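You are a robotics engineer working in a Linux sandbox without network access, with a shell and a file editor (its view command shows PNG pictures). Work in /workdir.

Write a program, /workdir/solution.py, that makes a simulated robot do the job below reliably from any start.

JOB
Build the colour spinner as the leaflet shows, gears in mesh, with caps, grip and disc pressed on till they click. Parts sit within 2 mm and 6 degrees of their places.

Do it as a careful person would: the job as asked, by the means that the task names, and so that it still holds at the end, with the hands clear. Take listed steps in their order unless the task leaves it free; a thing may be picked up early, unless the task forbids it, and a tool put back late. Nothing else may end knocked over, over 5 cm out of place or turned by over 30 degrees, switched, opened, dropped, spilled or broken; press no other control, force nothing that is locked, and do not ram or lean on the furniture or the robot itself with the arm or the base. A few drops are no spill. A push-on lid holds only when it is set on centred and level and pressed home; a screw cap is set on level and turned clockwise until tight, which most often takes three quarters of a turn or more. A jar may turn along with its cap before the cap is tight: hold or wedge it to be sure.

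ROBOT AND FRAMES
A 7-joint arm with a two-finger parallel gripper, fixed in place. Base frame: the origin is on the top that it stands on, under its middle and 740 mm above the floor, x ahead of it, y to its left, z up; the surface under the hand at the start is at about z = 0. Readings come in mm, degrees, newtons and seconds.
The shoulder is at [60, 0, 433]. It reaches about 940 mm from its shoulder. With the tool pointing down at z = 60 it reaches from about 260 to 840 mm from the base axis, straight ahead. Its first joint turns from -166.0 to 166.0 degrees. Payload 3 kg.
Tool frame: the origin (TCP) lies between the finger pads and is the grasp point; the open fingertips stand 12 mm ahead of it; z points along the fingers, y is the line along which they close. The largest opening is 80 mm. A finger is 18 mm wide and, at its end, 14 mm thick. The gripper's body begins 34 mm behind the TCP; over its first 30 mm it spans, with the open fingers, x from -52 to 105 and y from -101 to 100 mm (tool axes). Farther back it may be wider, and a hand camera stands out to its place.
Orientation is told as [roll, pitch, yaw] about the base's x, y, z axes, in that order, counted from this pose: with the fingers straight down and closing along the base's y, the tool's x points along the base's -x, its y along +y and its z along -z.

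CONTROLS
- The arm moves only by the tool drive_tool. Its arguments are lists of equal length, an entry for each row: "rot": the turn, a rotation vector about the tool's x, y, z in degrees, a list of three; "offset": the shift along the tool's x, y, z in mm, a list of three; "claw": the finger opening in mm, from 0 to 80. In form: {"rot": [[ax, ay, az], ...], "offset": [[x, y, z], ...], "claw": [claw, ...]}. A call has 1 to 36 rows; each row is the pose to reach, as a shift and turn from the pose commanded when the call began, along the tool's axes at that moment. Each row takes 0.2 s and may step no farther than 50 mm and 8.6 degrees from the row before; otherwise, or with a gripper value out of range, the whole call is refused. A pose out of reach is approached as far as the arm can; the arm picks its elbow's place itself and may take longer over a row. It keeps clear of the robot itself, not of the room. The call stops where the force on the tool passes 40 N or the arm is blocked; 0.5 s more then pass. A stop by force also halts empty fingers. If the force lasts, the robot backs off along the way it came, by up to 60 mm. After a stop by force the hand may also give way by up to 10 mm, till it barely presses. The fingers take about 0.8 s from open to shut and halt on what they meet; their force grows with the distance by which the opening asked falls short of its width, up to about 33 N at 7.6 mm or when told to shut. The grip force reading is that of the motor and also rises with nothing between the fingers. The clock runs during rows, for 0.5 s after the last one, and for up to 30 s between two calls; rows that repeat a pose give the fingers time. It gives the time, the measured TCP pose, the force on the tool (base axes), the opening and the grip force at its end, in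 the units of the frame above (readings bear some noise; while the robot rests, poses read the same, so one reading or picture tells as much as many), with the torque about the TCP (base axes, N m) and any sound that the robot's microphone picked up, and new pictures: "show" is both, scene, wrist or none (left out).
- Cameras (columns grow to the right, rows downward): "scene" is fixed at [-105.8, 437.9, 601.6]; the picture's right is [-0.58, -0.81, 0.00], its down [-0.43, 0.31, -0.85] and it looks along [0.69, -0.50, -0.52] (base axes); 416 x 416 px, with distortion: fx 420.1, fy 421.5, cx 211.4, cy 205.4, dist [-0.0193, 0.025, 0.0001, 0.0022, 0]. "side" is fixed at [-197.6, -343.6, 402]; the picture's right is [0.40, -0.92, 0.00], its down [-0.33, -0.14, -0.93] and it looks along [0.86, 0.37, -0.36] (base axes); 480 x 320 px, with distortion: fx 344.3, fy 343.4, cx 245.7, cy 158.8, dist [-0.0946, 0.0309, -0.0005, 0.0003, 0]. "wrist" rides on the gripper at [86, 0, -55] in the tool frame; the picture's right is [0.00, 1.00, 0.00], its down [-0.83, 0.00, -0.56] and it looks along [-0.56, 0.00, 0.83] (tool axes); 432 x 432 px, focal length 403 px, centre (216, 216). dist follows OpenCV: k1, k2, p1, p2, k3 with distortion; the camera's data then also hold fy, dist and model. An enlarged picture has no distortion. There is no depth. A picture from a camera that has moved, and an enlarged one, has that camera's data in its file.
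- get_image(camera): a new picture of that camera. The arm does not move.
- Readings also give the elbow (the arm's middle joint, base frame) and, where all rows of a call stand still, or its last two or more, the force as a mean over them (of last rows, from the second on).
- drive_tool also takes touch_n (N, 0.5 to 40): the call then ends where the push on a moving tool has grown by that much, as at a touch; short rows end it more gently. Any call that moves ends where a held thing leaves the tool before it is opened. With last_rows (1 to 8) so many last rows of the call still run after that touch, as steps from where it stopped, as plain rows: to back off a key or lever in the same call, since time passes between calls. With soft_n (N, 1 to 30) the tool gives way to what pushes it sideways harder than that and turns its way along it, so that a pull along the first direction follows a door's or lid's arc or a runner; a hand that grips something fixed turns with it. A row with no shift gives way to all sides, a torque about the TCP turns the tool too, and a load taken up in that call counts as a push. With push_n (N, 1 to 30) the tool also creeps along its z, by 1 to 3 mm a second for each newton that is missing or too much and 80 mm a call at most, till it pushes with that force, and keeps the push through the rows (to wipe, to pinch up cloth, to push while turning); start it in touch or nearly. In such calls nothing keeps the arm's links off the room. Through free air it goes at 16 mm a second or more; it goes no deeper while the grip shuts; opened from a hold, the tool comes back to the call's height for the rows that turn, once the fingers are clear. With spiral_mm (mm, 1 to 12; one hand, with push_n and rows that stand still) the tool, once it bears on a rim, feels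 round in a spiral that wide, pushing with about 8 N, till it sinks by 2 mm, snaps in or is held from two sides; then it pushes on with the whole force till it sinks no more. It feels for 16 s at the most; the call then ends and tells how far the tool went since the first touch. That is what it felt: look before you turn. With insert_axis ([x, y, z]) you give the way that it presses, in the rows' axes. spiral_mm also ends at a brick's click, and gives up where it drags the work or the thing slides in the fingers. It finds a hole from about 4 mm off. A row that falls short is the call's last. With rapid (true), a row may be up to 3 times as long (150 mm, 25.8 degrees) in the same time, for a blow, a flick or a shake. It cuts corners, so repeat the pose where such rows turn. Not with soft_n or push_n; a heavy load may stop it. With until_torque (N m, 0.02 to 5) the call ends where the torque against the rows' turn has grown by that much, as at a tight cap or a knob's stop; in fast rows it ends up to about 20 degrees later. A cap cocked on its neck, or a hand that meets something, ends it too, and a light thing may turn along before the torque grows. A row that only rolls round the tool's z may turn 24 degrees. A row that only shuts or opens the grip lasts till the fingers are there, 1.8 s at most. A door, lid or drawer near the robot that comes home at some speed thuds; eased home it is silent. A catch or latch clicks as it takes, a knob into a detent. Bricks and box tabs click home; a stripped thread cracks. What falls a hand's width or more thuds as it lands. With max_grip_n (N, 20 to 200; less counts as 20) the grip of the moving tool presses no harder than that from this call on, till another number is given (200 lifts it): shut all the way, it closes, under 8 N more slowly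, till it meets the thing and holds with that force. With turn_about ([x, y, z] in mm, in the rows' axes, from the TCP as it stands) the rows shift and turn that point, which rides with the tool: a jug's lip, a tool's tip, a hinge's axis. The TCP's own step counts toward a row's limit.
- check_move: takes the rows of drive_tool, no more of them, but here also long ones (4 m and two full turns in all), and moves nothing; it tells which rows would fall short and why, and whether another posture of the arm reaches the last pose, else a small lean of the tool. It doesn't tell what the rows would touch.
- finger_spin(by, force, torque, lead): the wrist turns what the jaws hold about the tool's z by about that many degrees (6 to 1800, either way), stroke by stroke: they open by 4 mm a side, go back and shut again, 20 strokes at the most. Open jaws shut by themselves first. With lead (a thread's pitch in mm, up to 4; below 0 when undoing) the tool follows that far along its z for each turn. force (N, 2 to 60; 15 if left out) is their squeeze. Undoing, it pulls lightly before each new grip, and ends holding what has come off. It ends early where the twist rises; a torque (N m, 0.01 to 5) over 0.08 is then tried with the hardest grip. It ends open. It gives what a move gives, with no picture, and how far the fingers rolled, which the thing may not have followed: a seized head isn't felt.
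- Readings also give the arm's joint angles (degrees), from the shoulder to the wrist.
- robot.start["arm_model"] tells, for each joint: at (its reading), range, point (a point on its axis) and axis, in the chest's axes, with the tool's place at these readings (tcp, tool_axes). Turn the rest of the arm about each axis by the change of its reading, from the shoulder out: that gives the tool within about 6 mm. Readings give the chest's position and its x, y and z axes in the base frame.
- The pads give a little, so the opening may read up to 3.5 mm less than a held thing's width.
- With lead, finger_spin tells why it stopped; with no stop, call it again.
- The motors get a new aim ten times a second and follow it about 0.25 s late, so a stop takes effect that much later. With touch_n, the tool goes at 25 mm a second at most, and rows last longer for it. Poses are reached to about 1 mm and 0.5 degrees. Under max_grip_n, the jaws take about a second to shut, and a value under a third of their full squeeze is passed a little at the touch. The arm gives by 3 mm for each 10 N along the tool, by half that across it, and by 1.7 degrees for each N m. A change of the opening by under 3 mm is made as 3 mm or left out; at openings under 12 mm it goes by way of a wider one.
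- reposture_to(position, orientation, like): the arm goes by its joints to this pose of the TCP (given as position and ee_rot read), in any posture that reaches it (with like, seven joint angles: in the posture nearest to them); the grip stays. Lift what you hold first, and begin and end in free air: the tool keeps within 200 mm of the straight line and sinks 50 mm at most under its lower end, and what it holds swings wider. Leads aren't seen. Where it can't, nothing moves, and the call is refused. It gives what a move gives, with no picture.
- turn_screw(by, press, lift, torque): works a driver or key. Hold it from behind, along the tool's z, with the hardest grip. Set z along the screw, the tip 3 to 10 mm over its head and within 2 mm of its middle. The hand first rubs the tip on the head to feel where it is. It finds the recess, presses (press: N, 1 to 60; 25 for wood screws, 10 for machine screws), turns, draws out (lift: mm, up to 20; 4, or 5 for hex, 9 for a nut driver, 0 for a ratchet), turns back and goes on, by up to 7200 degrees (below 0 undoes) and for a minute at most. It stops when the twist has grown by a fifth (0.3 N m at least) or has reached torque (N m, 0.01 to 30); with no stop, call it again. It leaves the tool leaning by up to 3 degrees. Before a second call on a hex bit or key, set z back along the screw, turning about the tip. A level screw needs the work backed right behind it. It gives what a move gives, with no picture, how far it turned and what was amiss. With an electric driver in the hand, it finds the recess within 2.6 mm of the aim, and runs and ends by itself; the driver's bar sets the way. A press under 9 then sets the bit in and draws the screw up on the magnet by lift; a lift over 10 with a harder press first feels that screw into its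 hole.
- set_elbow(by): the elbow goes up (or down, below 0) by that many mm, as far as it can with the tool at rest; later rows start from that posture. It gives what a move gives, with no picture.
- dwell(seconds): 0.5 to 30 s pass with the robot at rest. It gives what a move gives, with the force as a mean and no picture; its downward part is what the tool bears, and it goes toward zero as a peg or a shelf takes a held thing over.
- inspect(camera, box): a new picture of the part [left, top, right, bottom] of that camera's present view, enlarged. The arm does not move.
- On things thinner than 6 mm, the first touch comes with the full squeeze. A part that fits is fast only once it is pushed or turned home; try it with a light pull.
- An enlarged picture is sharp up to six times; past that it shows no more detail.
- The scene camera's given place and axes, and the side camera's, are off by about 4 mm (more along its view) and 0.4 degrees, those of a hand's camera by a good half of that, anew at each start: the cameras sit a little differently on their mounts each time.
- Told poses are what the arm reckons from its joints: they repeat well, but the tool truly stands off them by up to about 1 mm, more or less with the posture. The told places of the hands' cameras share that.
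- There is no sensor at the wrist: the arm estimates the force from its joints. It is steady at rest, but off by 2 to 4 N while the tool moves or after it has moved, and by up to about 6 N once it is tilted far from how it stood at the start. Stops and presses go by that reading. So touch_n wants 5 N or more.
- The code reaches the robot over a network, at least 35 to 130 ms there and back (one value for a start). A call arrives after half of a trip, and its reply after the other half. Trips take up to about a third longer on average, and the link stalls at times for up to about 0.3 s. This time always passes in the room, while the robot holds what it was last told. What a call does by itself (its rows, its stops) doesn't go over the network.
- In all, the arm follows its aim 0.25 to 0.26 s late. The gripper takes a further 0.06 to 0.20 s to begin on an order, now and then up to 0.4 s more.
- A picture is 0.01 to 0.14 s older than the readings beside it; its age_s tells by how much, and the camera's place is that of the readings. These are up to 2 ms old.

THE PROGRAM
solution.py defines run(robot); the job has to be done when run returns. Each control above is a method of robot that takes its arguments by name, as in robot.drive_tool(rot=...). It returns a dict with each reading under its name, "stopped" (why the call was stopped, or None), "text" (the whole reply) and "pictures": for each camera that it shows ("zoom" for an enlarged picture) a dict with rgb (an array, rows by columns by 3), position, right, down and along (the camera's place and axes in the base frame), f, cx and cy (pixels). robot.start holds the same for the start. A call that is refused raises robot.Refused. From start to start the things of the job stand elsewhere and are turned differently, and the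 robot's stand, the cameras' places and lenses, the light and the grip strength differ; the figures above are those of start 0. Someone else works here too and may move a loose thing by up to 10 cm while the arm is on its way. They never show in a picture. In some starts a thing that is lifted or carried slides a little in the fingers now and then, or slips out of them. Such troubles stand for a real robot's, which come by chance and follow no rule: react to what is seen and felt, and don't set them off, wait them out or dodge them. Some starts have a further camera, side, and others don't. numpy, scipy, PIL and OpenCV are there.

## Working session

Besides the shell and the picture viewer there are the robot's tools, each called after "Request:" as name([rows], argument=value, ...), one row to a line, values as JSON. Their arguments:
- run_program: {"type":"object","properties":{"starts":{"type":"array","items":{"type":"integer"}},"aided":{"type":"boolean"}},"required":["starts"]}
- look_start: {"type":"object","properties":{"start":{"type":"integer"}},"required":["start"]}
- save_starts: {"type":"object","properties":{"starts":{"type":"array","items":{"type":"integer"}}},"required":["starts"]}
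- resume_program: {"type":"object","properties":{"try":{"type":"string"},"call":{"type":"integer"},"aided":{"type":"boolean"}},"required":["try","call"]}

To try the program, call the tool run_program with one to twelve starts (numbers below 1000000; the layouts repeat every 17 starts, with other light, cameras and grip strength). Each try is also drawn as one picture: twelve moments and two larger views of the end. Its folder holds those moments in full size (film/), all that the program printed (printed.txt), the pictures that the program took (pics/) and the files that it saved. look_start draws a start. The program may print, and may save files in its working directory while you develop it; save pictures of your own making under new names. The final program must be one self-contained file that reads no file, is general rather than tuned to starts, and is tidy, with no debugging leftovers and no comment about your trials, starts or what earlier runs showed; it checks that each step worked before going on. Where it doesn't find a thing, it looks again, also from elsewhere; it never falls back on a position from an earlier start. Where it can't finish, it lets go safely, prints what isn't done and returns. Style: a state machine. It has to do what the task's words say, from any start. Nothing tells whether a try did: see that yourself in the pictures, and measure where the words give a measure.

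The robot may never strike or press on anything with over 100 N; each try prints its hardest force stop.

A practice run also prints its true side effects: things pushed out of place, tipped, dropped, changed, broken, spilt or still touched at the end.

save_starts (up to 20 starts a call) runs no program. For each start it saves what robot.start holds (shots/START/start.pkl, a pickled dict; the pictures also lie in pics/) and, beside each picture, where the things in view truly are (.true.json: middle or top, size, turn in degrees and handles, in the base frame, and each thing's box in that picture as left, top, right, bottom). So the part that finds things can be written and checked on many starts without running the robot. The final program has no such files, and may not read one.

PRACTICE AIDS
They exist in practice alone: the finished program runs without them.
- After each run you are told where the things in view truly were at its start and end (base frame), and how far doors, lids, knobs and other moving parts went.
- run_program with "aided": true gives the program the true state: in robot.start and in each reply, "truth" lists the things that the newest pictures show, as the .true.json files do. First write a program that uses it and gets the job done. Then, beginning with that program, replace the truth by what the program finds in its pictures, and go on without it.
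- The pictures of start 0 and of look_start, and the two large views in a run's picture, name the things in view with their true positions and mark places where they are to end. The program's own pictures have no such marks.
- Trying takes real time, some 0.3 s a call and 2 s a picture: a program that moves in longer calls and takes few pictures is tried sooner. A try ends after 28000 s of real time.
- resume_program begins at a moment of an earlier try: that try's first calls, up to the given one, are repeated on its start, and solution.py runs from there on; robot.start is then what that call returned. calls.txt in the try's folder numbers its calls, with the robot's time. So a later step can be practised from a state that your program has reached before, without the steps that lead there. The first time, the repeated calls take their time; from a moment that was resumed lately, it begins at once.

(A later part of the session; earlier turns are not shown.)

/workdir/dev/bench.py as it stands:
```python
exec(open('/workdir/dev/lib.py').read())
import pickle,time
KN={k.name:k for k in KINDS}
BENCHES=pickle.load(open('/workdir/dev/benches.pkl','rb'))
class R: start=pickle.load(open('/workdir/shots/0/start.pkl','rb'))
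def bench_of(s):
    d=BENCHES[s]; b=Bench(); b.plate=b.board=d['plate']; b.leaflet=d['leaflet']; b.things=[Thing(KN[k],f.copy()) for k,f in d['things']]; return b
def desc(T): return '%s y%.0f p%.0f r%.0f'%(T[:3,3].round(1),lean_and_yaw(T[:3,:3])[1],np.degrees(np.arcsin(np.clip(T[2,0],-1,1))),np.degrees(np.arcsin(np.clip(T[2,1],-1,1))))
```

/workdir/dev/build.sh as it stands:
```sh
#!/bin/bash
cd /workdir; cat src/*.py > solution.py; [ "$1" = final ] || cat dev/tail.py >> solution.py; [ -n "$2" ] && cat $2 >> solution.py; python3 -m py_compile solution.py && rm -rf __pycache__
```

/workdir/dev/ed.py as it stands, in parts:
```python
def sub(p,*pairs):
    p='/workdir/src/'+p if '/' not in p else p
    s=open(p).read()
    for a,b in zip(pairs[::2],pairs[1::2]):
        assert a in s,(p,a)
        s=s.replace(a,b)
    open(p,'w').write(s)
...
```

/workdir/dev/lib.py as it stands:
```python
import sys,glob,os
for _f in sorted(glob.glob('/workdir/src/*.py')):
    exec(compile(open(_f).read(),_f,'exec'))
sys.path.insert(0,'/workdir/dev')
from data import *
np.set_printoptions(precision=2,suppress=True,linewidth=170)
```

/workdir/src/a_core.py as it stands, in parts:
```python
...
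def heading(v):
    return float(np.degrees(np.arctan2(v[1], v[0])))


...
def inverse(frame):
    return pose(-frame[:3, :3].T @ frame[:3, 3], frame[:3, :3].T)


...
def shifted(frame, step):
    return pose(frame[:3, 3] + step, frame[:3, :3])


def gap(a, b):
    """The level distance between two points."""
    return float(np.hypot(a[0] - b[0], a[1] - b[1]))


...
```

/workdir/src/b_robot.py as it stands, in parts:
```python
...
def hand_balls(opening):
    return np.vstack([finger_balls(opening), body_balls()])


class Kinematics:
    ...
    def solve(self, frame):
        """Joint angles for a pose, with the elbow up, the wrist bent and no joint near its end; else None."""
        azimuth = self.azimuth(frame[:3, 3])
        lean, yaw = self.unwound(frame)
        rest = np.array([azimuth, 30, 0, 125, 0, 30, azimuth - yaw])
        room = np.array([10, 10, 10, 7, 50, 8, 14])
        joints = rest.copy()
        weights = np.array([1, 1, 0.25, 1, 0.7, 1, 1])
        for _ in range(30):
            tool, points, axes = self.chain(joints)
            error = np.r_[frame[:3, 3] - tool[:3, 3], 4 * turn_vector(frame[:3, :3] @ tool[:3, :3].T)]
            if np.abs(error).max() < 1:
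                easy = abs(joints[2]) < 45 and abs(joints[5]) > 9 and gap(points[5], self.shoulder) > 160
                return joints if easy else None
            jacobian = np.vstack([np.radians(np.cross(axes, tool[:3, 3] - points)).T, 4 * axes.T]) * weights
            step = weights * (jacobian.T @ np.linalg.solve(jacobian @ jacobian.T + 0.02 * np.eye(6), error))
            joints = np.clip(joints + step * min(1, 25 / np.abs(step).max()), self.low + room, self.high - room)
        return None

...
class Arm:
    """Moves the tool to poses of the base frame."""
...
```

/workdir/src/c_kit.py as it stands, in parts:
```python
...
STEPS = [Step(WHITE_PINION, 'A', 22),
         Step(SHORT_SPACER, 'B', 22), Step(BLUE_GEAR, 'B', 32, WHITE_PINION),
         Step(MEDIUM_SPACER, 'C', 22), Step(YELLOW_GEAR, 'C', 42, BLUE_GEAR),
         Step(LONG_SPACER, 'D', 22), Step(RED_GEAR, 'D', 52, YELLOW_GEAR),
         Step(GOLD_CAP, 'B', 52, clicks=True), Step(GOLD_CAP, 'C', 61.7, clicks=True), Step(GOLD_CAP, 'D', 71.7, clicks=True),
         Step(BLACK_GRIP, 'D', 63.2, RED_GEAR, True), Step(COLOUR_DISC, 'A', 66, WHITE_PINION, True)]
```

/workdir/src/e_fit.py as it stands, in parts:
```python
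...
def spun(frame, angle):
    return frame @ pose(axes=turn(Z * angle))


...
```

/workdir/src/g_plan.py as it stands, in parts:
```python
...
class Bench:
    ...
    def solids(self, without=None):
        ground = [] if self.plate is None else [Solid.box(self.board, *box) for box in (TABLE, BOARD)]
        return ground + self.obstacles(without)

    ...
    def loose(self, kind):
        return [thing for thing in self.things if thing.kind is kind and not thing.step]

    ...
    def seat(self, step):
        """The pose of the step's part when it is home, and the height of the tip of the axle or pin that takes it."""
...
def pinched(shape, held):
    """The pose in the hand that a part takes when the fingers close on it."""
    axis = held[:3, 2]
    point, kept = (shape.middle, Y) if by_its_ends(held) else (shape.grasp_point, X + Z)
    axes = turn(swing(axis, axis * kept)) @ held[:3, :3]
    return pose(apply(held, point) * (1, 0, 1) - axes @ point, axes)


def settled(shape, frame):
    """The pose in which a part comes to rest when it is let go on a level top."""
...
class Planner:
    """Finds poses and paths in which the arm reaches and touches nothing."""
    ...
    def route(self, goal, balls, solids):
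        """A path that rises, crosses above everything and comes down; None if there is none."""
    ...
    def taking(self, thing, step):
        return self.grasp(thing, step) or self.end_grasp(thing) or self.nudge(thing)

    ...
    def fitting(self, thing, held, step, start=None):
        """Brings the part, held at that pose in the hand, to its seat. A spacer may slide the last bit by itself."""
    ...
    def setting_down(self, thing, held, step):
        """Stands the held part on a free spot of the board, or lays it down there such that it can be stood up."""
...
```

```bash
cd /workdir && grep -n "TRAVEL FAILED\|CHECK\|NO ROUTE" runs/016_start16/log.txt | head -20 | cut -c1-330
```

```text
151:   CHECK 262 would fall short: row 5, 11, 12, 13, 14, 15, 16, 17, 18, 19, 20, 21 (row 5: joint 7 at its end (1 is at the shoulder); short by 2.0 mm and 8.0 degrees; another posture of the arm reaches the last pose)
152:   TRAVEL FAILED [347.3 331.4 142. ] y-25 p-8 r0 at [355.1 256.8 129.9] y-95 p14 r-0 [22.3, 21.9, 26.1, 149.3, 82.0, -0.3, 58.7]
154:   CHECK 264 would fall short: row 22, 23, 24, 25, 26, 27, 28, 29, 30, 31, 32, 33, 34, 35, 36 (row 22: joint 5, 7 at its end (1 is at the shoulder); short by 4.0 mm and 9.0 degrees; another posture of the arm reaches the last pose)
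155:   TRAVEL FAILED [344.9 303.1 142. ] y15 p-8 r0 at [355.1 256.8 129.8] y-95 p14 r-0 [22.4, 21.9, 26.1, 149.3, 82.0, -0.3, 58.7]
157:   CHECK 266 would fall short: row 5, 11, 12, 13, 14, 15, 16, 17, 18, 19, 20, 21, 22, 23 (row 5: joint 7 at its end (1 is at the shoulder); short by 4.0 mm and 12.0 degrees; another posture of the arm reaches the last pose)
158:   TRAVEL FAILED [375.5 334.4 147.6] y-65 p2 r0 at [355.1 256.8 129.8] y-95 p14 r-0 [22.4, 21.9, 26.1, 149.3, 82.0, -0.3, 58.7]
160:   CHECK 268 would fall short: row 7, 9, 10, 11, 12, 13 (row 7: joint 7 at its end (1 is at the shoulder); short by 15.0 mm and 4.0 degrees; another posture of the arm reaches the last pose)
161:   TRAVEL FAILED [355.9 289.9 357.6] y-155 p34 r0 at [355.1 256.8 129.8] y-95 p14 r-0 [22.4, 21.9, 26.1, 149.3, 82.0, -0.3, 58.7]
163:   CHECK 270 would fall short: row 7, 8, 9, 10, 11, 12, 13, 14, 15, 16, 17 (row 7: joint 7 at its end (1 is at the shoulder); short by 3.0 mm and 1.0 degrees; another posture of the arm reaches the last pose)
164:   TRAVEL FAILED [352.2 310.3 357.6] y175 p34 r0 at [355.1 256.8 129.8] y-95 p14 r-0 [22.4, 21.9, 26.1, 149.3, 82.0, -0.3, 58.7]
166:   CHECK 272 would fall short: row 7, 8, 9, 10, 11, 12, 13, 14, 15, 16, 17, 18, 19, 20, 21, 22 (row 7: the arm would meet the robot's body; short by 7.0 mm and 4.0 degrees; another posture of the arm reaches the last pose)
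167:   TRAVEL FAILED [359.3 329.8 357.6] y145 p34 r0 at [355.1 256.8 129.8] y-95 p14 r-0 [22.4, 21.9, 26.1, 149.3, 82.0, -0.3, 58.7]
169:   CHECK 274 would fall short: row 5, 6, 7, 8, 9, 10, 11, 12, 13, 14, 15, 16, 17, 18, 19, 20 (row 5: joint 7 at its end (1 is at the shoulder); short by 3.0 mm and 13.0 degrees; another posture of the arm reaches the last pose)
170:   TRAVEL FAILED [386.2 313.8 149.9] y-5 p14 r0 at [355.1 256.8 129.8] y-95 p14 r-0 [22.4, 21.9, 26.1, 149.3, 82.0, -0.3, 58.7]
172:   CHECK 276 would fall short: row 5, 6, 11, 12, 13, 14, 15, 16, 17, 18, 19, 20, 21 (row 5: joint 7 at its end (1 is at the shoulder); short by 3.0 mm and 11.0 degrees; another posture of the arm reaches the last pose)
173:   TRAVEL FAILED [347.3 331.4 142. ] y-25 p-8 r0 at [355.1 256.8 129.8] y-95 p14 r-0 [22.4, 21.9, 26.1, 149.3, 82.0, -0.3, 58.7]
175:   CHECK 278 would fall short: row 22, 23, 24, 25, 26, 27, 28, 29, 30, 31, 32, 33, 34, 35, 36 (row 22: joint 5, 7 at its end (1 is at the shoulder); short by 4.0 mm and 9.0 degrees; another posture of the arm reaches the last pose)
176:   TRAVEL FAILED [344.9 303.1 142. ] y15 p-8 r0 at [355.1 256.8 129.8] y-95 p14 r-0 [22.4, 21.9, 26.1, 149.3, 82.0, -0.3, 58.7]
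178:   CHECK 280 would fall short: row 7, 8, 9, 10, 11, 12, 13, 14, 15, 16, 17, 18, 19, 20, 21, 22, 23, 24, 25, 26, 27 (row 7: joint 7 at its end (1 is at the shoulder); short by 6.0 mm and 4.0 degrees; another posture of the arm reaches the last pose)
179:   TRAVEL FAILED [375.2 343.2 357.6] y115 p34 r0 at [355.1 256.8 129.8] y-95 p14 r-0 [22.4, 21.9, 26.1, 149.3, 82.0, -0.3, 58.7]
```

```bash
cd /workdir && cat dev/ed.py && python3 - <<'EOF'
exec(open('dev/ed.py').read())
sub('src/b_robot.py',"easy = abs(joints[2]) < 45 and abs(joints[5]) > 9 and gap(points[5], self.shoulder) > 160","easy = abs(joints[2]) < 45 and gap(points[5], self.shoulder) > 160")
sub('src/b_robot.py',"with the elbow up, the wrist bent and no joint near its end","with the elbow up and no joint near its end")
EOF
cat > dev/t_all.py <<'EOF'
exec(open('/workdir/dev/bench.py').read())
def sim(s,b=None,verbose=True):
    b=b or bench_of(s); arm=Arm(R); pl=Planner(arm,b); out=[]; T0=time.process_time()
    for st in STEPS:
        th=min(b.loose(st.kind),key=lambda t:gap(t.middle,b.plate[:3,3])); p=None; tag=''
        for n in range(7):
            g=pl.taking(th,st)
            if g is None: tag+='?'; break
            if pl.route(g.hover,hand_balls(round(g.opening)),b.solids()) is None: tag+='r'
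            arm.aim=g.hover
            if g.stroke is not None: th.frame=shifted(th.frame,g.stroke*.95); tag+='N'; continue
            held=pinched(th.kind.shape,inverse(g.tool)@th.frame)
            p=pl.fitting(th,held,st) or pl.setting_down(th,held,st)
            if not p: tag+='P'; break
            if pl.route(p.hover,hand_balls(20),b.solids(th)) is None: tag+='R'
            arm.aim=p.hover; F=p.tool@held
            if p.final: th.frame=F; tag+='.'; break
            th.frame=settled(th.kind.shape,F); tag+='D'
        th.frame=spun(b.seat(st)[0],heading((inverse(b.plate)@th.frame)[:,0])); th.step=st; out.append(tag)
    return '%s %s %.0fs'%(s,' '.join(out),time.process_time()-T0)
if __name__=='__main__':
    from multiprocessing import Pool
    for l in Pool(4).map(sim,[int(a) for a in sys.argv[1:]] or list(BENCHES)): print(l)
EOF
nproc; OMP_NUM_THREADS=1 python3 dev/t_all.py
```

```text
def sub(p,*pairs):
    p='/workdir/src/'+p if '/' not in p else p
    s=open(p).read()
    for a,b in zip(pairs[::2],pairs[1::2]):
        assert a in s,(p,a)
        s=s.replace(a,b)
    open(p,'w').write(s)
def between(p,a,b,new):
    p='/workdir/src/'+p if '/' not in p else p
    s=open(p).read(); i=s.index(a); j=s.index(b,i) if b else len(s); open(p,'w').write(s[:i]+new+s[j:])
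2
18 D. . . . . . . . . . D. . 22s
19 . . . . . . . . D. . DD. . 26s
21 . . . . . . . . . NND. DD. . 32s
22 . . . . . . . . . D. DD. . 27s
28 . . . . . . . . D. . DD. . 21s
31 DD. . . . . . . . . . D. . 23s
32 . . . . . . . . . D. . . 20s
33 . . . . . . . . . D. DD. . 29s
```

```bash
cd /workdir && dev/build.sh
```

```text
(no output)
```

Request:
run_program(starts=[52,53,55,58,63,66,67])

```text
start 52: the program ran to its end; ended at 537 s after 434 calls; force stops 0; side effects: none; picture: runs/018_start52/film.png
truly, at the start (base frame, mm): gear plate middle [308.0, -393.0, 46.0], turned 135.0 degrees; tall pinion middle [327.0, -580.0, 11.0], turned -55.0 degrees; short spacer middle [617.0, -460.0, 5.0], turned -30.0 degrees; medium spacer middle [205.0, -188.0, 22.0], turned -157.0 degrees; long spacer middle [542.0, -463.0, 27.0], turned -125.0 degrees; double gear middle [494.0, -535.0, 22.0], turned 32.0 degrees; double gear middle [117.0, -216.0, 22.0], turned 135.0 degrees; crank gear middle [187.0, -286.0, 25.0], turned 135.0 degrees; axle cap middle [583.0, -425.0, 7.0], turned -48.0 degrees; axle cap middle [214.0, -478.0, 7.0], turned -174.0 degrees; axle cap middle [210.0, -101.0, 19.0], turned 178.0 degrees; crank grip middle [329.0, -523.0, 8.0], turned 15.0 degrees; colour disc middle [455.0, -401.0, 18.0], turned 135.0 degrees; gear project board middle [336.0, -364.0, 10.0], turned 135.0 degrees
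truly, at the end (base frame, mm): gear plate middle [307.0, -393.0, 46.0], turned 135.0 degrees; tall pinion middle [344.0, -429.0, 48.0], turned -32.0 degrees; short spacer middle [319.0, -405.0, 27.0], turned 49.0 degrees; medium spacer middle [295.0, -380.0, 32.0], turned -171.0 degrees; long spacer middle [271.0, -356.0, 37.0], turned -32.0 degrees; double gear middle [319.0, -405.0, 42.0], turned 72.0 degrees; double gear middle [295.0, -380.0, 52.0], turned 143.0 degrees; crank gear middle [271.0, -356.0, 65.0], turned 134.0 degrees; axle cap middle [295.0, -380.0, 68.0], turned -18.0 degrees; axle cap middle [319.0, -405.0, 58.0], turned -136.0 degrees; axle cap middle [270.0, -356.0, 78.0], turned 166.0 degrees; crank grip middle [258.0, -343.0, 75.0], turned -17.0 degrees; colour disc middle [344.0, -429.0, 72.0], turned 135.0 degrees; gear project board middle [336.0, -364.0, 10.0], turned 135.0 degrees; colour spinner leaflet middle [28.0, -511.0, 133.0], turned 129.0 degrees
The colour spinner is built.

start 53: the program ran to its end; ended at 552 s after 451 calls; force stops 2, the hardest at 53 N; side effects: none; picture: runs/018_start53/film.png
truly, at the start (base frame, mm): gear plate middle [392.0, 308.0, 46.0], turned -135.0 degrees; tall pinion middle [494.0, 378.0, 38.0], turned -132.0 degrees; short spacer middle [453.0, 544.0, 17.0], turned 32.0 degrees; medium spacer middle [213.0, 196.0, 22.0], turned -68.0 degrees; long spacer middle [472.0, 627.0, 15.0], turned 14.0 degrees; double gear middle [528.0, 475.0, 22.0], turned 56.0 degrees; double gear middle [216.0, 117.0, 22.0], turned -135.0 degrees; crank gear middle [287.0, 82.0, 19.0], turned -147.0 degrees; axle cap middle [435.0, 592.0, 7.0], turned 40.0 degrees; axle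 cap middle [337.0, 428.0, 19.0], turned -171.0 degrees; axle cap middle [139.0, 226.0, 19.0], turned 140.0 degrees; crank grip middle [307.0, 239.0, 19.0], turned -32.0 degrees; colour disc middle [401.0, 455.0, 18.0], turned -135.0 degrees; gear project board middle [364.0, 336.0, 10.0], turned -135.0 degrees
truly, at the end (base frame, mm): gear plate middle [393.0, 308.0, 46.0], turned -135.0 degrees; tall pinion middle [429.0, 344.0, 48.0], turned -159.0 degrees; short spacer middle [405.0, 320.0, 27.0], turned 98.0 degrees; medium spacer middle [381.0, 296.0, 32.0], turned -17.0 degrees; long spacer middle [356.0, 271.0, 37.0], turned 87.0 degrees; double gear middle [405.0, 320.0, 42.0], turned 87.0 degrees; double gear middle [380.0, 296.0, 52.0], turned -125.0 degrees; crank gear middle [356.0, 271.0, 65.0], turned -138.0 degrees; axle cap middle [356.0, 271.0, 78.0], turned 83.0 degrees; axle cap middle [405.0, 320.0, 58.0], turned -146.0 degrees; axle cap middle [381.0, 296.0, 68.0], turned 140.0 degrees; crank grip middle [343.0, 259.0, 75.0], turned 90.0 degrees; colour disc middle [429.0, 344.0, 72.0], turned -134.0 degrees; gear project board middle [364.0, 336.0, 10.0], turned -135.0 degrees; colour spinner leaflet middle [571.0, 74.0, 133.0], turned -132.0 degrees
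The colour spinner is built.

start 55: the program ran to its end; ended at 795 s after 604 calls; force stops 2, the hardest at 45 N; side effects: none; picture: runs/018_start55/film.png
truly, at the start (base frame, mm): gear plate middle [390.0, 308.0, 46.0], turned -135.0 degrees; tall pinion middle [307.0, 368.0, 38.0], turned 89.0 degrees; short spacer middle [479.0, 442.0, 17.0], turned 138.0 degrees; medium spacer middle [217.0, 193.0, 22.0], turned -38.0 degrees; long spacer middle [458.0, 549.0, 27.0], turned -92.0 degrees; double gear middle [542.0, 497.0, 22.0], turned -107.0 degrees; double gear middle [212.0, 118.0, 22.0], turned -135.0 degrees; crank gear middle [287.0, 144.0, 25.0], turned 36.0 degrees; axle cap middle [492.0, 567.0, 19.0], turned 69.0 degrees; axle cap middle [513.0, 401.0, 19.0], turned 50.0 degrees; axle cap middle [101.0, 231.0, 7.0], turned -135.0 degrees; crank grip middle [544.0, 309.0, 8.0], turned 163.0 degrees; colour disc middle [399.0, 455.0, 18.0], turned -135.0 degrees; colour spinner leaflet middle [599.0, 108.0, 133.0], turned -138.0 degrees; orange t-shirt middle [274.0, -204.0, 32.0], its own corners (two of the hem, then the upper outer ends) [[215.0, -152.0, 1.0], [272.0, -196.0, 1.0], [239.0, -309.0, 1.0], [289.0, -111.0, 1.0]], the middle of its top edge [317.0, -279.0, 5.0], 20% lying open
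truly, at the end (base frame, mm): gear plate middle [388.0, 307.0, 46.0], turned -136.0 degrees; tall pinion middle [426.0, 342.0, 48.0], turned 95.0 degrees; short spacer middle [401.0, 318.0, 27.0], turned -175.0 degrees; medium spacer middle [376.0, 295.0, 32.0], turned -45.0 degrees; long spacer middle [351.0, 271.0, 37.0], turned -35.0 degrees; double gear middle [401.0, 319.0, 42.0], turned -85.0 degrees; double gear middle [376.0, 295.0, 52.0], turned -110.0 degrees; crank gear middle [351.0, 271.0, 65.0], turned -134.0 degrees; axle cap middle [376.0, 295.0, 68.0], turned 67.0 degrees; axle cap middle [401.0, 319.0, 58.0], turned 43.0 degrees; axle cap middle [351.0, 271.0, 78.0], turned -126.0 degrees; crank grip middle [339.0, 258.0, 75.0], turned -62.0 degrees; colour disc middle [426.0, 342.0, 72.0], turned -135.0 degrees; gear project board middle [362.0, 336.0, 10.0], turned -135.0 degrees; colour spinner leaflet middle [599.0, 108.0, 133.0], turned -138.0 degrees
The colour spinner is built.

start 58: the program ran to its end; ended at 537 s after 429 calls; force stops 1, the hardest at 47 N; side effects: none; picture: runs/018_start58/film.png
truly, at the start (base frame, mm): gear plate middle [428.0, 272.0, 46.0], turned -135.0 degrees; tall pinion middle [605.0, 312.0, 26.0], turned -168.0 degrees; short spacer middle [523.0, 579.0, 5.0], turned 145.0 degrees; medium spacer middle [251.0, 176.0, 22.0], turned 167.0 degrees; long spacer middle [481.0, 552.0, 15.0], turned 65.0 degrees; double gear middle [608.0, 508.0, 22.0], turned 172.0 degrees; double gear middle [251.0, 81.0, 22.0], turned -135.0 degrees; crank gear middle [346.0, 115.0, 25.0], turned -19.0 degrees; axle cap middle [532.0, 443.0, 19.0], turned -70.0 degrees; axle cap middle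 [420.0, 135.0, 7.0], turned 84.0 degrees; axle cap middle [198.0, 132.0, 19.0], turned -150.0 degrees; crank grip middle [247.0, 245.0, 20.0], turned 174.0 degrees; colour disc middle [436.0, 419.0, 18.0], turned -135.0 degrees; gear project board middle [400.0, 301.0, 10.0], turned -135.0 degrees
truly, at the end (base frame, mm): gear plate middle [428.0, 273.0, 46.0], turned -135.0 degrees; tall pinion middle [465.0, 309.0, 48.0], turned -163.0 degrees; short spacer middle [440.0, 285.0, 27.0], turned -126.0 degrees; medium spacer middle [416.0, 260.0, 32.0], turned -176.0 degrees; long spacer middle [391.0, 236.0, 37.0], turned 137.0 degrees; double gear middle [440.0, 285.0, 42.0], turned -156.0 degrees; double gear middle [416.0, 260.0, 52.0], turned -108.0 degrees; crank gear middle [391.0, 236.0, 65.0], turned -134.0 degrees; axle cap middle [416.0, 260.0, 68.0], turned -52.0 degrees; axle cap middle [440.0, 285.0, 58.0], turned 107.0 degrees; axle cap middle [391.0, 236.0, 78.0], turned -126.0 degrees; crank grip middle [379.0, 223.0, 75.0], turned 33.0 degrees; colour disc middle [465.0, 309.0, 72.0], turned -135.0 degrees; gear project board middle [400.0, 301.0, 10.0], turned -135.0 degrees; colour spinner leaflet middle [692.0, 127.0, 133.0], turned -145.0 degrees
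The colour spinner is built.

start 63: the program ran to its end; ended at 507 s after 423 calls; force stops 3, the hardest at 40 N; side effects: none; picture: runs/018_start63/film.png
truly, at the start (base frame, mm): gear plate middle [495.0, -60.0, 46.0], turned -180.0 degrees; tall pinion middle [620.0, -148.0, 26.0], turned -42.0 degrees; short spacer middle [651.0, 111.0, 5.0], turned 141.0 degrees; medium spacer middle [280.0, 23.0, 22.0], turned 12.0 degrees; long spacer middle [662.0, 50.0, 27.0], turned -66.0 degrees; double gear middle [760.0, -26.0, 22.0], turned -43.0 degrees; double gear middle [235.0, -70.0, 22.0], turned -180.0 degrees; crank gear middle [271.0, -161.0, 13.0], turned 97.0 degrees; axle cap middle [698.0, 111.0, 7.0], turned 121.0 degrees; axle cap middle [382.0, -77.0, 19.0], turned 69.0 degrees; axle cap middle [231.0, 74.0, 19.0], turned -151.0 degrees; crank grip middle [493.0, 46.0, 20.0], turned -79.0 degrees; colour disc middle [605.0, 38.0, 18.0], turned -180.0 degrees; gear project board middle [495.0, -20.0, 10.0], turned -180.0 degrees
truly, at the end (base frame, mm): gear plate middle [495.0, -60.0, 46.0], turned -180.0 degrees; tall pinion middle [546.0, -60.0, 48.0], turned -42.0 degrees; short spacer middle [512.0, -60.0, 27.0], turned -153.0 degrees; medium spacer middle [477.0, -60.0, 32.0], turned -37.0 degrees; long spacer middle [443.0, -60.0, 37.0], turned -7.0 degrees; double gear middle [512.0, -60.0, 42.0], turned -11.0 degrees; double gear middle [477.0, -60.0, 52.0], turned -175.0 degrees; crank gear middle [443.0, -60.0, 65.0], turned 178.0 degrees; axle cap middle [477.0, -60.0, 68.0], turned 139.0 degrees; axle cap middle [512.0, -60.0, 58.0], turned 69.0 degrees; axle cap middle [443.0, -60.0, 78.0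], turned -151.0 degrees; crank grip middle [425.0, -59.0, 75.0], turned -152.0 degrees; colour disc middle [546.0, -60.0, 72.0], turned -179.0 degrees; gear project board middle [495.0, -20.0, 10.0], turned -180.0 degrees; colour spinner leaflet middle [516.0, -328.0, 133.0], turned -178.0 degrees
The colour spinner is built.

start 66: the program ran to its end; ended at 538 s after 437 calls; force stops 1, the hardest at 40 N; side effects: none; picture: runs/018_start66/film.png
truly, at the start (base frame, mm): gear plate middle [308.0, -393.0, 46.0], turned 135.0 degrees; tall pinion middle [390.0, -487.0, 38.0], turned 170.0 degrees; short spacer middle [567.0, -401.0, 5.0], turned 110.0 degrees; medium spacer middle [175.0, -291.0, 22.0], turned 120.0 degrees; long spacer middle [614.0, -487.0, 15.0], turned 124.0 degrees; double gear middle [488.0, -554.0, 22.0], turned 56.0 degrees; double gear middle [117.0, -216.0, 22.0], turned 135.0 degrees; crank gear middle [100.0, -313.0, 13.0], turned -129.0 degrees; axle cap middle [530.0, -509.0, 19.0], turned -76.0 degrees; axle cap middle [334.0, -287.0, 19.0], turned 66.0 degrees; axle cap middle [180.0, -117.0, 19.0], turned -102.0 degrees; crank grip middle [181.0, -368.0, 12.0], turned -94.0 degrees; colour disc middle [455.0, -401.0, 18.0], turned 135.0 degrees; colour spinner leaflet middle [49.0, -490.0, 133.0], turned 129.0 degrees; gear project board middle [336.0, -364.0, 10.0], turned 135.0 degrees
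truly, at the end (base frame, mm): gear plate middle [307.0, -393.0, 46.0], turned 135.0 degrees; tall pinion middle [344.0, -429.0, 48.0], turned 120.0 degrees; short spacer middle [319.0, -405.0, 27.0], turned 176.0 degrees; medium spacer middle [295.0, -380.0, 32.0], turned -139.0 degrees; long spacer middle [271.0, -356.0, 37.0], turned -165.0 degrees; double gear middle [319.0, -405.0, 42.0], turned 114.0 degrees; double gear middle [296.0, -380.0, 52.0], turned 140.0 degrees; crank gear middle [271.0, -356.0, 65.0], turned 135.0 degrees; axle cap middle [295.0, -380.0, 68.0], turned -57.0 degrees; axle cap middle [320.0, -405.0, 58.0], turned 90.0 degrees; axle cap middle [271.0, -356.0, 78.0], turned -102.0 degrees; crank grip middle [258.0, -343.0, 75.0], turned -2.0 degrees; colour disc middle [344.0, -429.0, 72.0], turned 135.0 degrees; gear project board middle [336.0, -364.0, 10.0], turned 135.0 degrees; colour spinner leaflet middle [49.0, -490.0, 133.0], turned 129.0 degrees
The colour spinner is built.

start 67: the program ran to its end; ended at 531 s after 422 calls; force stops 0; side effects: none; picture: runs/018_start67/film.png
truly, at the start (base frame, mm): gear plate middle [392.0, 308.0, 46.0], turned -135.0 degrees; tall pinion middle [286.0, 365.0, 38.0], turned 141.0 degrees; short spacer middle [454.0, 532.0, 17.0], turned -118.0 degrees; medium spacer middle [319.0, 122.0, 10.0], turned -69.0 degrees; long spacer middle [499.0, 442.0, 27.0], turned 131.0 degrees; double gear middle [547.0, 515.0, 22.0], turned 50.0 degrees; double gear middle [216.0, 117.0, 22.0], turned -135.0 degrees; crank gear middle [291.0, 62.0, 13.0], turned 55.0 degrees; axle cap middle [433.0, 584.0, 7.0], turned 58.0 degrees; axle cap middle [447.0, 186.0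, 7.0], turned 86.0 degrees; axle cap middle [65.0, 225.0, 7.0], turned -129.0 degrees; crank grip middle [532.0, 340.0, 8.0], turned 35.0 degrees; colour disc middle [401.0, 455.0, 18.0], turned -135.0 degrees; colour spinner leaflet middle [543.0, 52.0, 133.0], turned -139.0 degrees; gear project board middle [364.0, 336.0, 10.0], turned -135.0 degrees
truly, at the end (base frame, mm): gear plate middle [392.0, 307.0, 46.0], turned -135.0 degrees; tall pinion middle [429.0, 344.0, 48.0], turned 146.0 degrees; short spacer middle [404.0, 319.0, 27.0], turned -118.0 degrees; medium spacer middle [380.0, 295.0, 32.0], turned 21.0 degrees; long spacer middle [356.0, 271.0, 37.0], turned -157.0 degrees; double gear middle [404.0, 320.0, 42.0], turned 60.0 degrees; double gear middle [380.0, 295.0, 52.0], turned -109.0 degrees; crank gear middle [355.0, 271.0, 65.0], turned -134.0 degrees; axle cap middle [380.0, 295.0, 68.0], turned 76.0 degrees; axle cap middle [404.0, 319.0, 58.0], turned 152.0 degrees; axle cap middle [65.0, 225.0, 7.0], turned -129.0 degrees; crank grip middle [532.0, 340.0, 8.0], turned 35.0 degrees; colour disc middle [401.0, 455.0, 18.0], turned -135.0 degrees; gear project board middle [364.0, 336.0, 10.0], turned -135.0 degrees; colour spinner leaflet middle [543.0, 52.0, 133.0], turned -139.0 degrees
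Not done: axle cap on axle D; crank grip on the crank gear; colour disc on the tall pinion
```

```bash
cd /workdir; python3 dev/an.py 18; tail -60 runs/018_start67/log.txt | cut -c1-260
```

```text
018_start58 #429 t537 cpu79 ku_...a....:::agcD::F
    colour discn| #415 {touch_n: 40.0} t525 [465.7, 309.3, 84.8] F [0.3, 0.1, 2.3] op 50.9 stopped in row 5: the force on the tool passed its limit at 47 N (the reading
    colour discn| #417 {push_n: 30.0, spiral_mm: 2} t529 [464.9, 308.9, 79.3] F [-1.4, 1.4, 6.7] op 50.9 the tool went since the first touch: [-0.8, -0.4, -5.3] | heard
018_start63 #423 t507 cpu76 fku_.......:::agcD::F
    axle capB| #274 {push_n: 30.0} t336 [511.6, -59.8, 63.6] F [-0.4, 0.3, 3.7] op 13.2 heard: snap | stopped in row 10: the force on the tool passed its limit at 40
    crank gripr| #381 {push_n: 30.0} t466 [426.0, -59.3, 77.6] F [-0.9, 0.9, 2.4] op 14.4 heard: snap | stopped in row 6: the force on the tool passed its limit at 40 
    colour discn| #410 {push_n: 30.0} t497 [547.8, -60.3, 79.7] F [0.3, -0.8, 1.1] op 50.9 heard: snap | stopped in row 4: the force on the tool passed its limit at 40 
018_start55 #604 t795 cpu138 ffkuS_.......::aNaNaNaNagccD:LS_agcLS_:agcLS_agcD::F
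    axle capD| plan grasp None 1.2s
    axle capD| plan grasp None 1.2s
    axle capD| #352 {touch_n: 8} t428 [90.1, 242.1, 17.3] F [-2.3, 0.1, 1.7] op 0.0 stopped in row 13: touch
    axle capD| plan grasp None 1.7s
    axle capD| plan grasp None 1.6s
    axle capD| #361 {touch_n: 8} t448 [98.2, 247.1, 17.3] F [-0.9, 0.2, 1.9] op 0.0 stopped in row 9: touch
    axle capD| plan grasp None 1.6s
    axle capD| plan grasp None 1.6s
    axle capD| plan grasp None 2.5s
    axle capD| plan grasp None 2.4s
    axle capD| v57 held axle cap q0.69 moved [-2. -0.3 4.9] turned [-0.1 5.3 0. ] 0.2s
    axle capD| #427 {touch_n: 40.0} t558 [363.8, 275.0, 81.6] F [-0.5, 0.0, 5.4] op 13.2 stopped in row 6: the force on the tool passed its limit at 45 N (the readin
    axle capD| #429 {push_n: 30.0, spiral_mm: 2} t576 [363.9, 272.4, 81.3] F [2.3, 5.0, 7.5] op 13.2 the tool went since the first touch: [-0.4, -2.7, 0.3]
    axle capD| #431 {touch_n: 40.0} t578 [364.4, 272.8, 81.1] F [-0.1, 2.0, 6.6] op 13.2 stopped in row 5: the force on the tool passed its limit at 42 N (the readin
    +7 more
018_start66 #437 t538 cpu86 fku_.......::agcccD:::F
    tall pinionA| v21 held tall pinion q0.43 moved [-0.2 -0.2 -0.2] turned [ 0.4 -0.3 0. ] 0.4s
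    colour discn| #426 {push_n: 30.0} t530 [344.1, -429.9, 79.2] F [1.4, 2.5, 1.9] op 51.0 heard: snap | stopped in row 10: the force on the tool passed its limit at 40
018_start67 #422 t531 cpu131 kuS_...a....::a!F
    crank gearD| CHECK 355 would fall short: row 5, 11, 12, 13, 14, 15, 16, 17, 18, 19, 20, 21 (row 5: joint 7 at its end (1 is at the shoulder); short by 3.0 mm and 7
    crank gearD| UNTWIST [355.1 256.2 350.2] y-154 p0 r0 [43.1, -20.8, -2.1, 153.7, -1.1, 47.1, -163.9]
018_start52 #434 t537 cpu75 ku_agcD.......:::aagcD::F
018_start53 #451 t552 cpu81 ku_...a....:::agcDagccD::F
    tall pinionA| v13 held tall pinion q0.48 moved [-0.5 -0.1 0.2] turned [-0.2 0.1 -0. ] 0.4s
    crank gripr| #407 {push_n: 30.0} t506 [343.0, 258.4, 77.2] F [0.4, -1.2, 1.2] op 14.2 heard: snap | stopped in row 10: the force on the tool passed its limit at 40
    colour discn| #438 {touch_n: 40.0} t540 [431.2, 344.7, 85.2] F [1.0, -0.2, 1.1] op 50.9 stopped in row 6: the force on the tool passed its limit at 53 N (the readin
    colour discn| #440 {push_n: 30.0, spiral_mm: 2} t544 [430.1, 343.4, 79.0] F [0.4, -1.1, 0.0] op 50.9 the tool went since the first touch: [-0.8, -1.2, -6.0] | heard
   #338 set_e {'by': 150} t419 [290.2, 76.6, 85.5] F [-0.6, 1.1, 1.6] op 16.9 out of reach, approached as far as the arm can: row 1
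   v70 held crank gear q0.59 moved [-0.6 -0.3  0.9] turned [-0.4 -0.6 -0.1]  0.6s
   plate moved 0.24 0.08 0.00deg
   v71 sight axle tip q0.68 True
   plan fitting [356.7 270.4  77.3] y-88 p16 r-0 c16 0.0s
> INSERT #344 t428 cpu120 
   #348 drive {'touch_n': 16.0} t435 [356.3, 270.8, 76.5] F [1.1, 0.6, 4.4] op 16.9 
> VERIFY #353 t440 cpu120 
   #354 set_e {'by': 150} t441 [356.0, 256.0, 130.1] F [1.2, 0.4, 2.6] op 25.8 out of reach, approached as far as the arm can: row 1
   CHECK 355 would fall short: row 5, 11, 12, 13, 14, 15, 16, 17, 18, 19, 20, 21 (row 5: joint 7 at its end (1 is at the shoulder); short by 3.0 mm and 7.0 degrees; another posture of the arm reaches the last pose)
   #358 repos {'position': [355.3567640519142, 255.76797574030743, 350.0], 'orientation': [0, 0, np.float64(-154.1197420922498)], 'like': [40.88187663922426, -21.04261061281556, -0.00033661193521396, 153.79339032366659, -0.004278981977287663, 47.2425786598153,
   UNTWIST [355.1 256.2 350.2] y-154 p0 r0 [43.1, -20.8, -2.1, 153.7, -1.1, 47.1, -163.9]
   plate moved -0.39 0.04 -0.09deg
   v72 upright crank gear q0.61 [51.8  0.  51.4] tilt0.6 spin0.9  0.6s
> NEXT_STEP #364 t462 cpu124 
> APPROACH #364 t462 cpu124 axle cap on axle B
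   plan grasp [448.1 186.1  14.6] y-65 p-0 r-0 c5 0.9s
   v73 loose axle cap q0.78 [ 47.2 124.4  -0.1] tilt0.0 spin134.4  0.5s
   plan grasp [447.8 186.1  14.6] y-65 p0 r-0 c3 0.8s
> GRASP #368 t468 cpu126 
   #370 drive {'touch_n': 8} t473 [446.9, 186.3, 14.7] F [1.1, 0.8, 2.4] op 28.1 
> CARRY #373 t477 cpu126 
   plan fitting [405.3 319.6  66.6] y1 p-0 r-0 c3 0.1s
   v74 held axle cap q0.78 moved [-1. -0.  1.] turned [-0.5  0.4  0. ]  0.2s
   plate moved 0.28 -0.16 0.00deg
   v75 sight axle tip q0.79 True
   plan fitting [403.9 319.6  67.6] y1 p-0 r-0 c0 0.0s
> INSERT #378 t481 cpu127 
   #382 drive {'touch_n': 16.0} t486 [404.0, 319.8, 67.3] F [3.4, -0.4, 2.5] op 12.9 
> PRESS #382 t486 cpu127 
   #383 drive {'push_n': 30.0} t488 [404.3, 319.7, 65.8] F [-4.6, -8.7, 31.1] op 12.9 heard: snap
> VERIFY #387 t493 cpu127 
   plate moved -0.25 0.13 -0.07deg
   v76 upright axle cap q0.85 [-17.2   0.1  51. ] tilt0.1 spin-159.5  0.2s
> NEXT_STEP #392 t496 cpu127 
> APPROACH #392 t496 cpu127 axle cap on axle C
   plan grasp [434.4 583.4  14.6] y-25 p0 r-0 c3 0.9s
   v77 loose axle cap q0.78 [-224.1 -166.9   -0.1] tilt0.1 spin135.4  0.4s
   plan grasp [433.8 583.9  14.6] y-25 p0 r-0 c3 0.8s
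> GRASP #396 t501 cpu129 
   #398 drive {'touch_n': 8} t506 [433.5, 583.9, 14.2] F [0.9, -0.4, 1.2] op 27.6 
> CARRY #401 t509 cpu129 
   plan fitting [380.9 295.3  76.3] y-7 p-0 r-0 c1 0.1s
   v78 held axle cap q0.77 moved [-0.8 -0.1  0.6] turned [-0.3  0.3 -0. ]  0.2s
   plate moved 0.36 0.00 0.00deg
   v79 sight axle tip q0.82 True
   plan fitting [379.8 295.2  76.9] y-7 p-0 r-0 c0 0.0s
> INSERT #406 t513 cpu130 
   #410 drive {'touch_n': 16.0} t518 [380.2, 295.2, 76.6] F [0.2, -0.6, 8.9] op 12.9 
> PRESS #410 t518 cpu130 
   #411 drive {'push_n': 30.0} t521 [380.1, 295.1, 75.7] F [-5.7, -5.5, 29.0] op 12.9 heard: snap
> VERIFY #415 t526 cpu130 
   plate moved 0.21 0.21 -0.02deg
   v80 upright axle cap q0.60 [17.3  0.  61. ] tilt0.2 spin153.7  0.2s
> NEXT_STEP #420 t528 cpu130 
> APPROACH #420 t528 cpu130 axle cap on axle D
   plan grasp [ 65.4 224.3  16.2] y85 p35 r-0 c80 1.2s
> GIVE_UP #420 t528 cpu131 
> FINISH #420 t528 cpu131 
> END #422 t531 cpu131 
```

View /workdir/runs/018_start67/film.png

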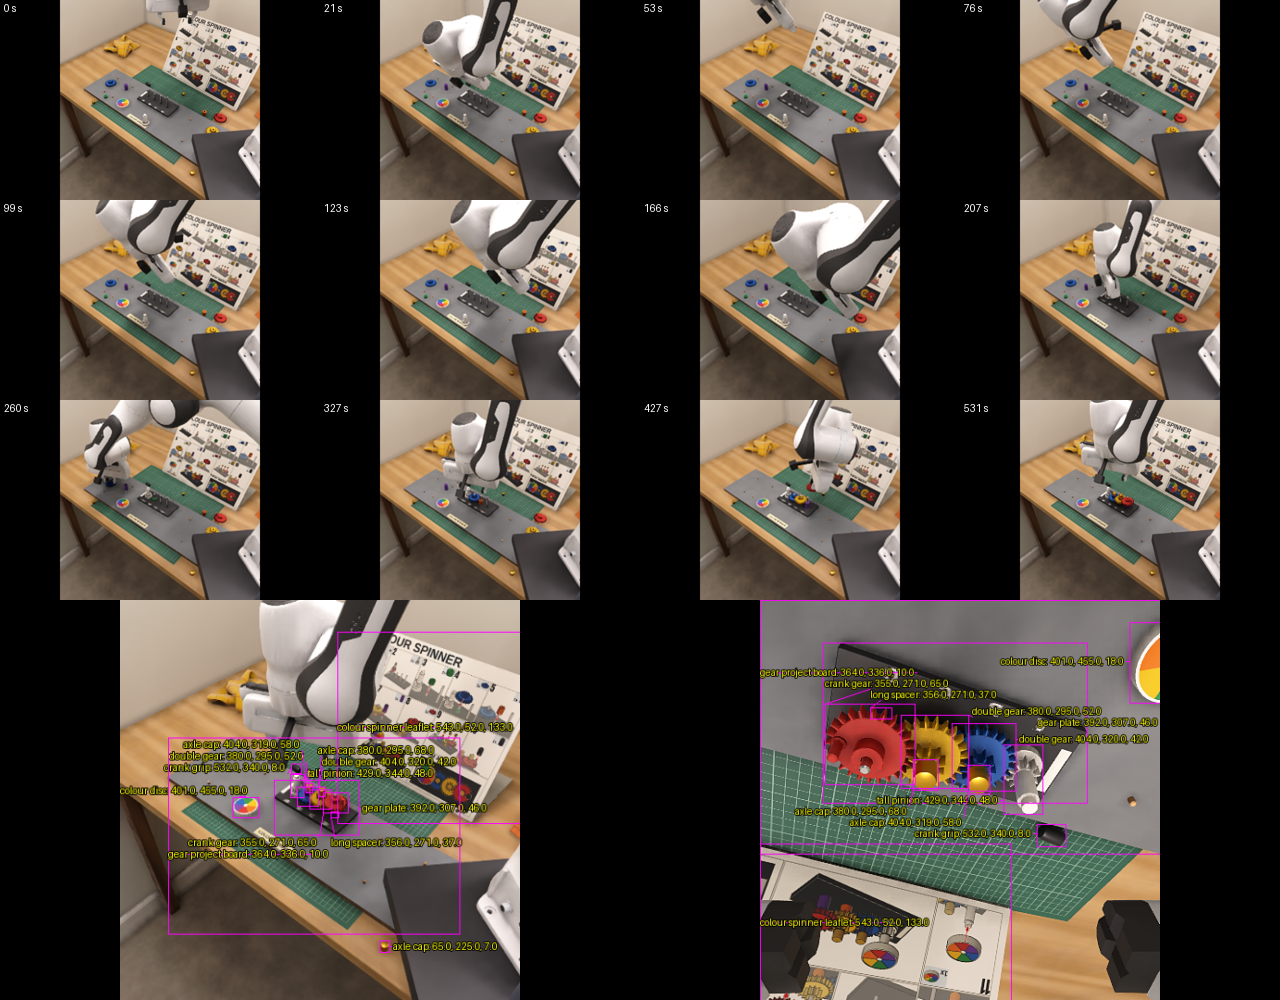

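```bash
cd /workdir && tail -22 runs/018_start53/log.txt | cut -c1-230; echo; tail -20 runs/018_start58/log.txt | cut -c1-230
```

```text
   v62 loose colour disc q0.80 [-109.9  -97.9   11.8] tilt0.1 spin135.0  0.2s
   plan grasp [402.3 454.6  26.7] y-25 p0 r0 c3 0.7s
> GRASP #421 t519 cpu80 
   #423 drive {'touch_n': 8} t524 [401.2, 454.3, 26.7] F [-0.4, -0.9, -0.5] op 66.0 
> CARRY #426 t528 cpu80 
   plan fitting [430.5 344.2  80.8] y-25 p-0 r0 c0 0.0s
   v63 held colour disc q0.60 moved [ 0.1 -0.   0.2] turned [ 0.2 -0.3 -0. ]  0.2s
   plate moved -0.16 -0.55 0.00deg
   v64 sight tall pinion q0.62 True
   plan fitting [430.3 344.7  81. ] y-25 p0 r0 c0 0.0s
> INSERT #431 t531 cpu80 
   #435 drive {'touch_n': 16.0} t536 [429.9, 344.5, 86.6] F [1.4, 0.1, 1.3] op 50.9 stopped in row 4: touch
> PRESS #435 t536 cpu80 
   #436 drive {'push_n': 30.0} t538 [430.5, 344.6, 86.0] F [-6.8, -7.8, 29.4] op 51.0 
   #438 drive {'touch_n': 40.0} t540 [431.2, 344.7, 85.2] F [1.0, -0.2, 1.1] op 50.9 stopped in row 6: the force on the tool passed its limit at 53 N (the readings are from after the stop); the commanded pose is now the measured o
   #440 drive {'push_n': 30.0, 'spiral_mm': 2} t544 [430.1, 343.4, 79.0] F [0.4, -1.1, 0.0] op 50.9 the tool went since the first touch: [-0.8, -1.2, -6.0] | heard: snap | stopped in row 10: it sank and bears again, or is held fro
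> VERIFY #444 t548 cpu80 
   plate moved 0.16 0.16 0.08deg
   v65 upright colour disc q0.74 [-51.5   0.2  65.8] tilt0.5 spin134.8  0.2s
> NEXT_STEP #449 t551 cpu81 
> FINISH #449 t551 cpu81 
> END #451 t552 cpu81 

   #400 drive {'touch_n': 8} t508 [436.4, 419.6, 26.5] F [2.2, 1.3, 0.8] op 66.7 
> CARRY #403 t512 cpu78 
   plan fitting [463.5 309.4  81.1] y-25 p0 r-0 c0 0.0s
   v61 held colour disc q0.65 moved [-0.1  0.2  0. ] turned [ 0.   0.3 -0. ]  0.2s
   plate moved -0.36 0.64 -0.00deg
   v62 sight tall pinion q0.66 True
   plan fitting [464.  309.1  81.1] y-25 p-0 r0 c0 0.0s
> INSERT #408 t514 cpu78 
   #412 drive {'touch_n': 16.0} t520 [465.2, 309.3, 86.6] F [1.3, -0.1, 0.7] op 50.9 stopped in row 4: touch
> PRESS #412 t520 cpu78 
   #413 drive {'push_n': 30.0} t522 [465.6, 309.6, 85.2] F [-4.5, -8.6, 31.2] op 50.9 
   #415 drive {'touch_n': 40.0} t525 [465.7, 309.3, 84.8] F [0.3, 0.1, 2.3] op 50.9 stopped in row 5: the force on the tool passed its limit at 47 N (the readings are from after the stop); the commanded pose is now the measured on
   #417 drive {'push_n': 30.0, 'spiral_mm': 2} t529 [464.9, 308.9, 79.3] F [-1.4, 1.4, 6.7] op 50.9 the tool went since the first touch: [-0.8, -0.4, -5.3] | heard: snap | stopped in row 10: it sank and bears again, or is held fro
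> VERIFY #421 t532 cpu78 
   plate moved -0.07 -0.49 0.10deg
   v63 upright colour disc q0.77 [-51.4   0.3  65.8] tilt0.6 spin134.7  0.2s
> NEXT_STEP #426 t535 cpu79 
> FINISH #426 t535 cpu79 
   #427 set_e {'by': 150} t536 [383.7, 296.2, 142.2] F [1.9, 1.4, 1.1] op 79.7 out of reach, approached as far as the arm can: row 1
> END #429 t537 cpu79 
```

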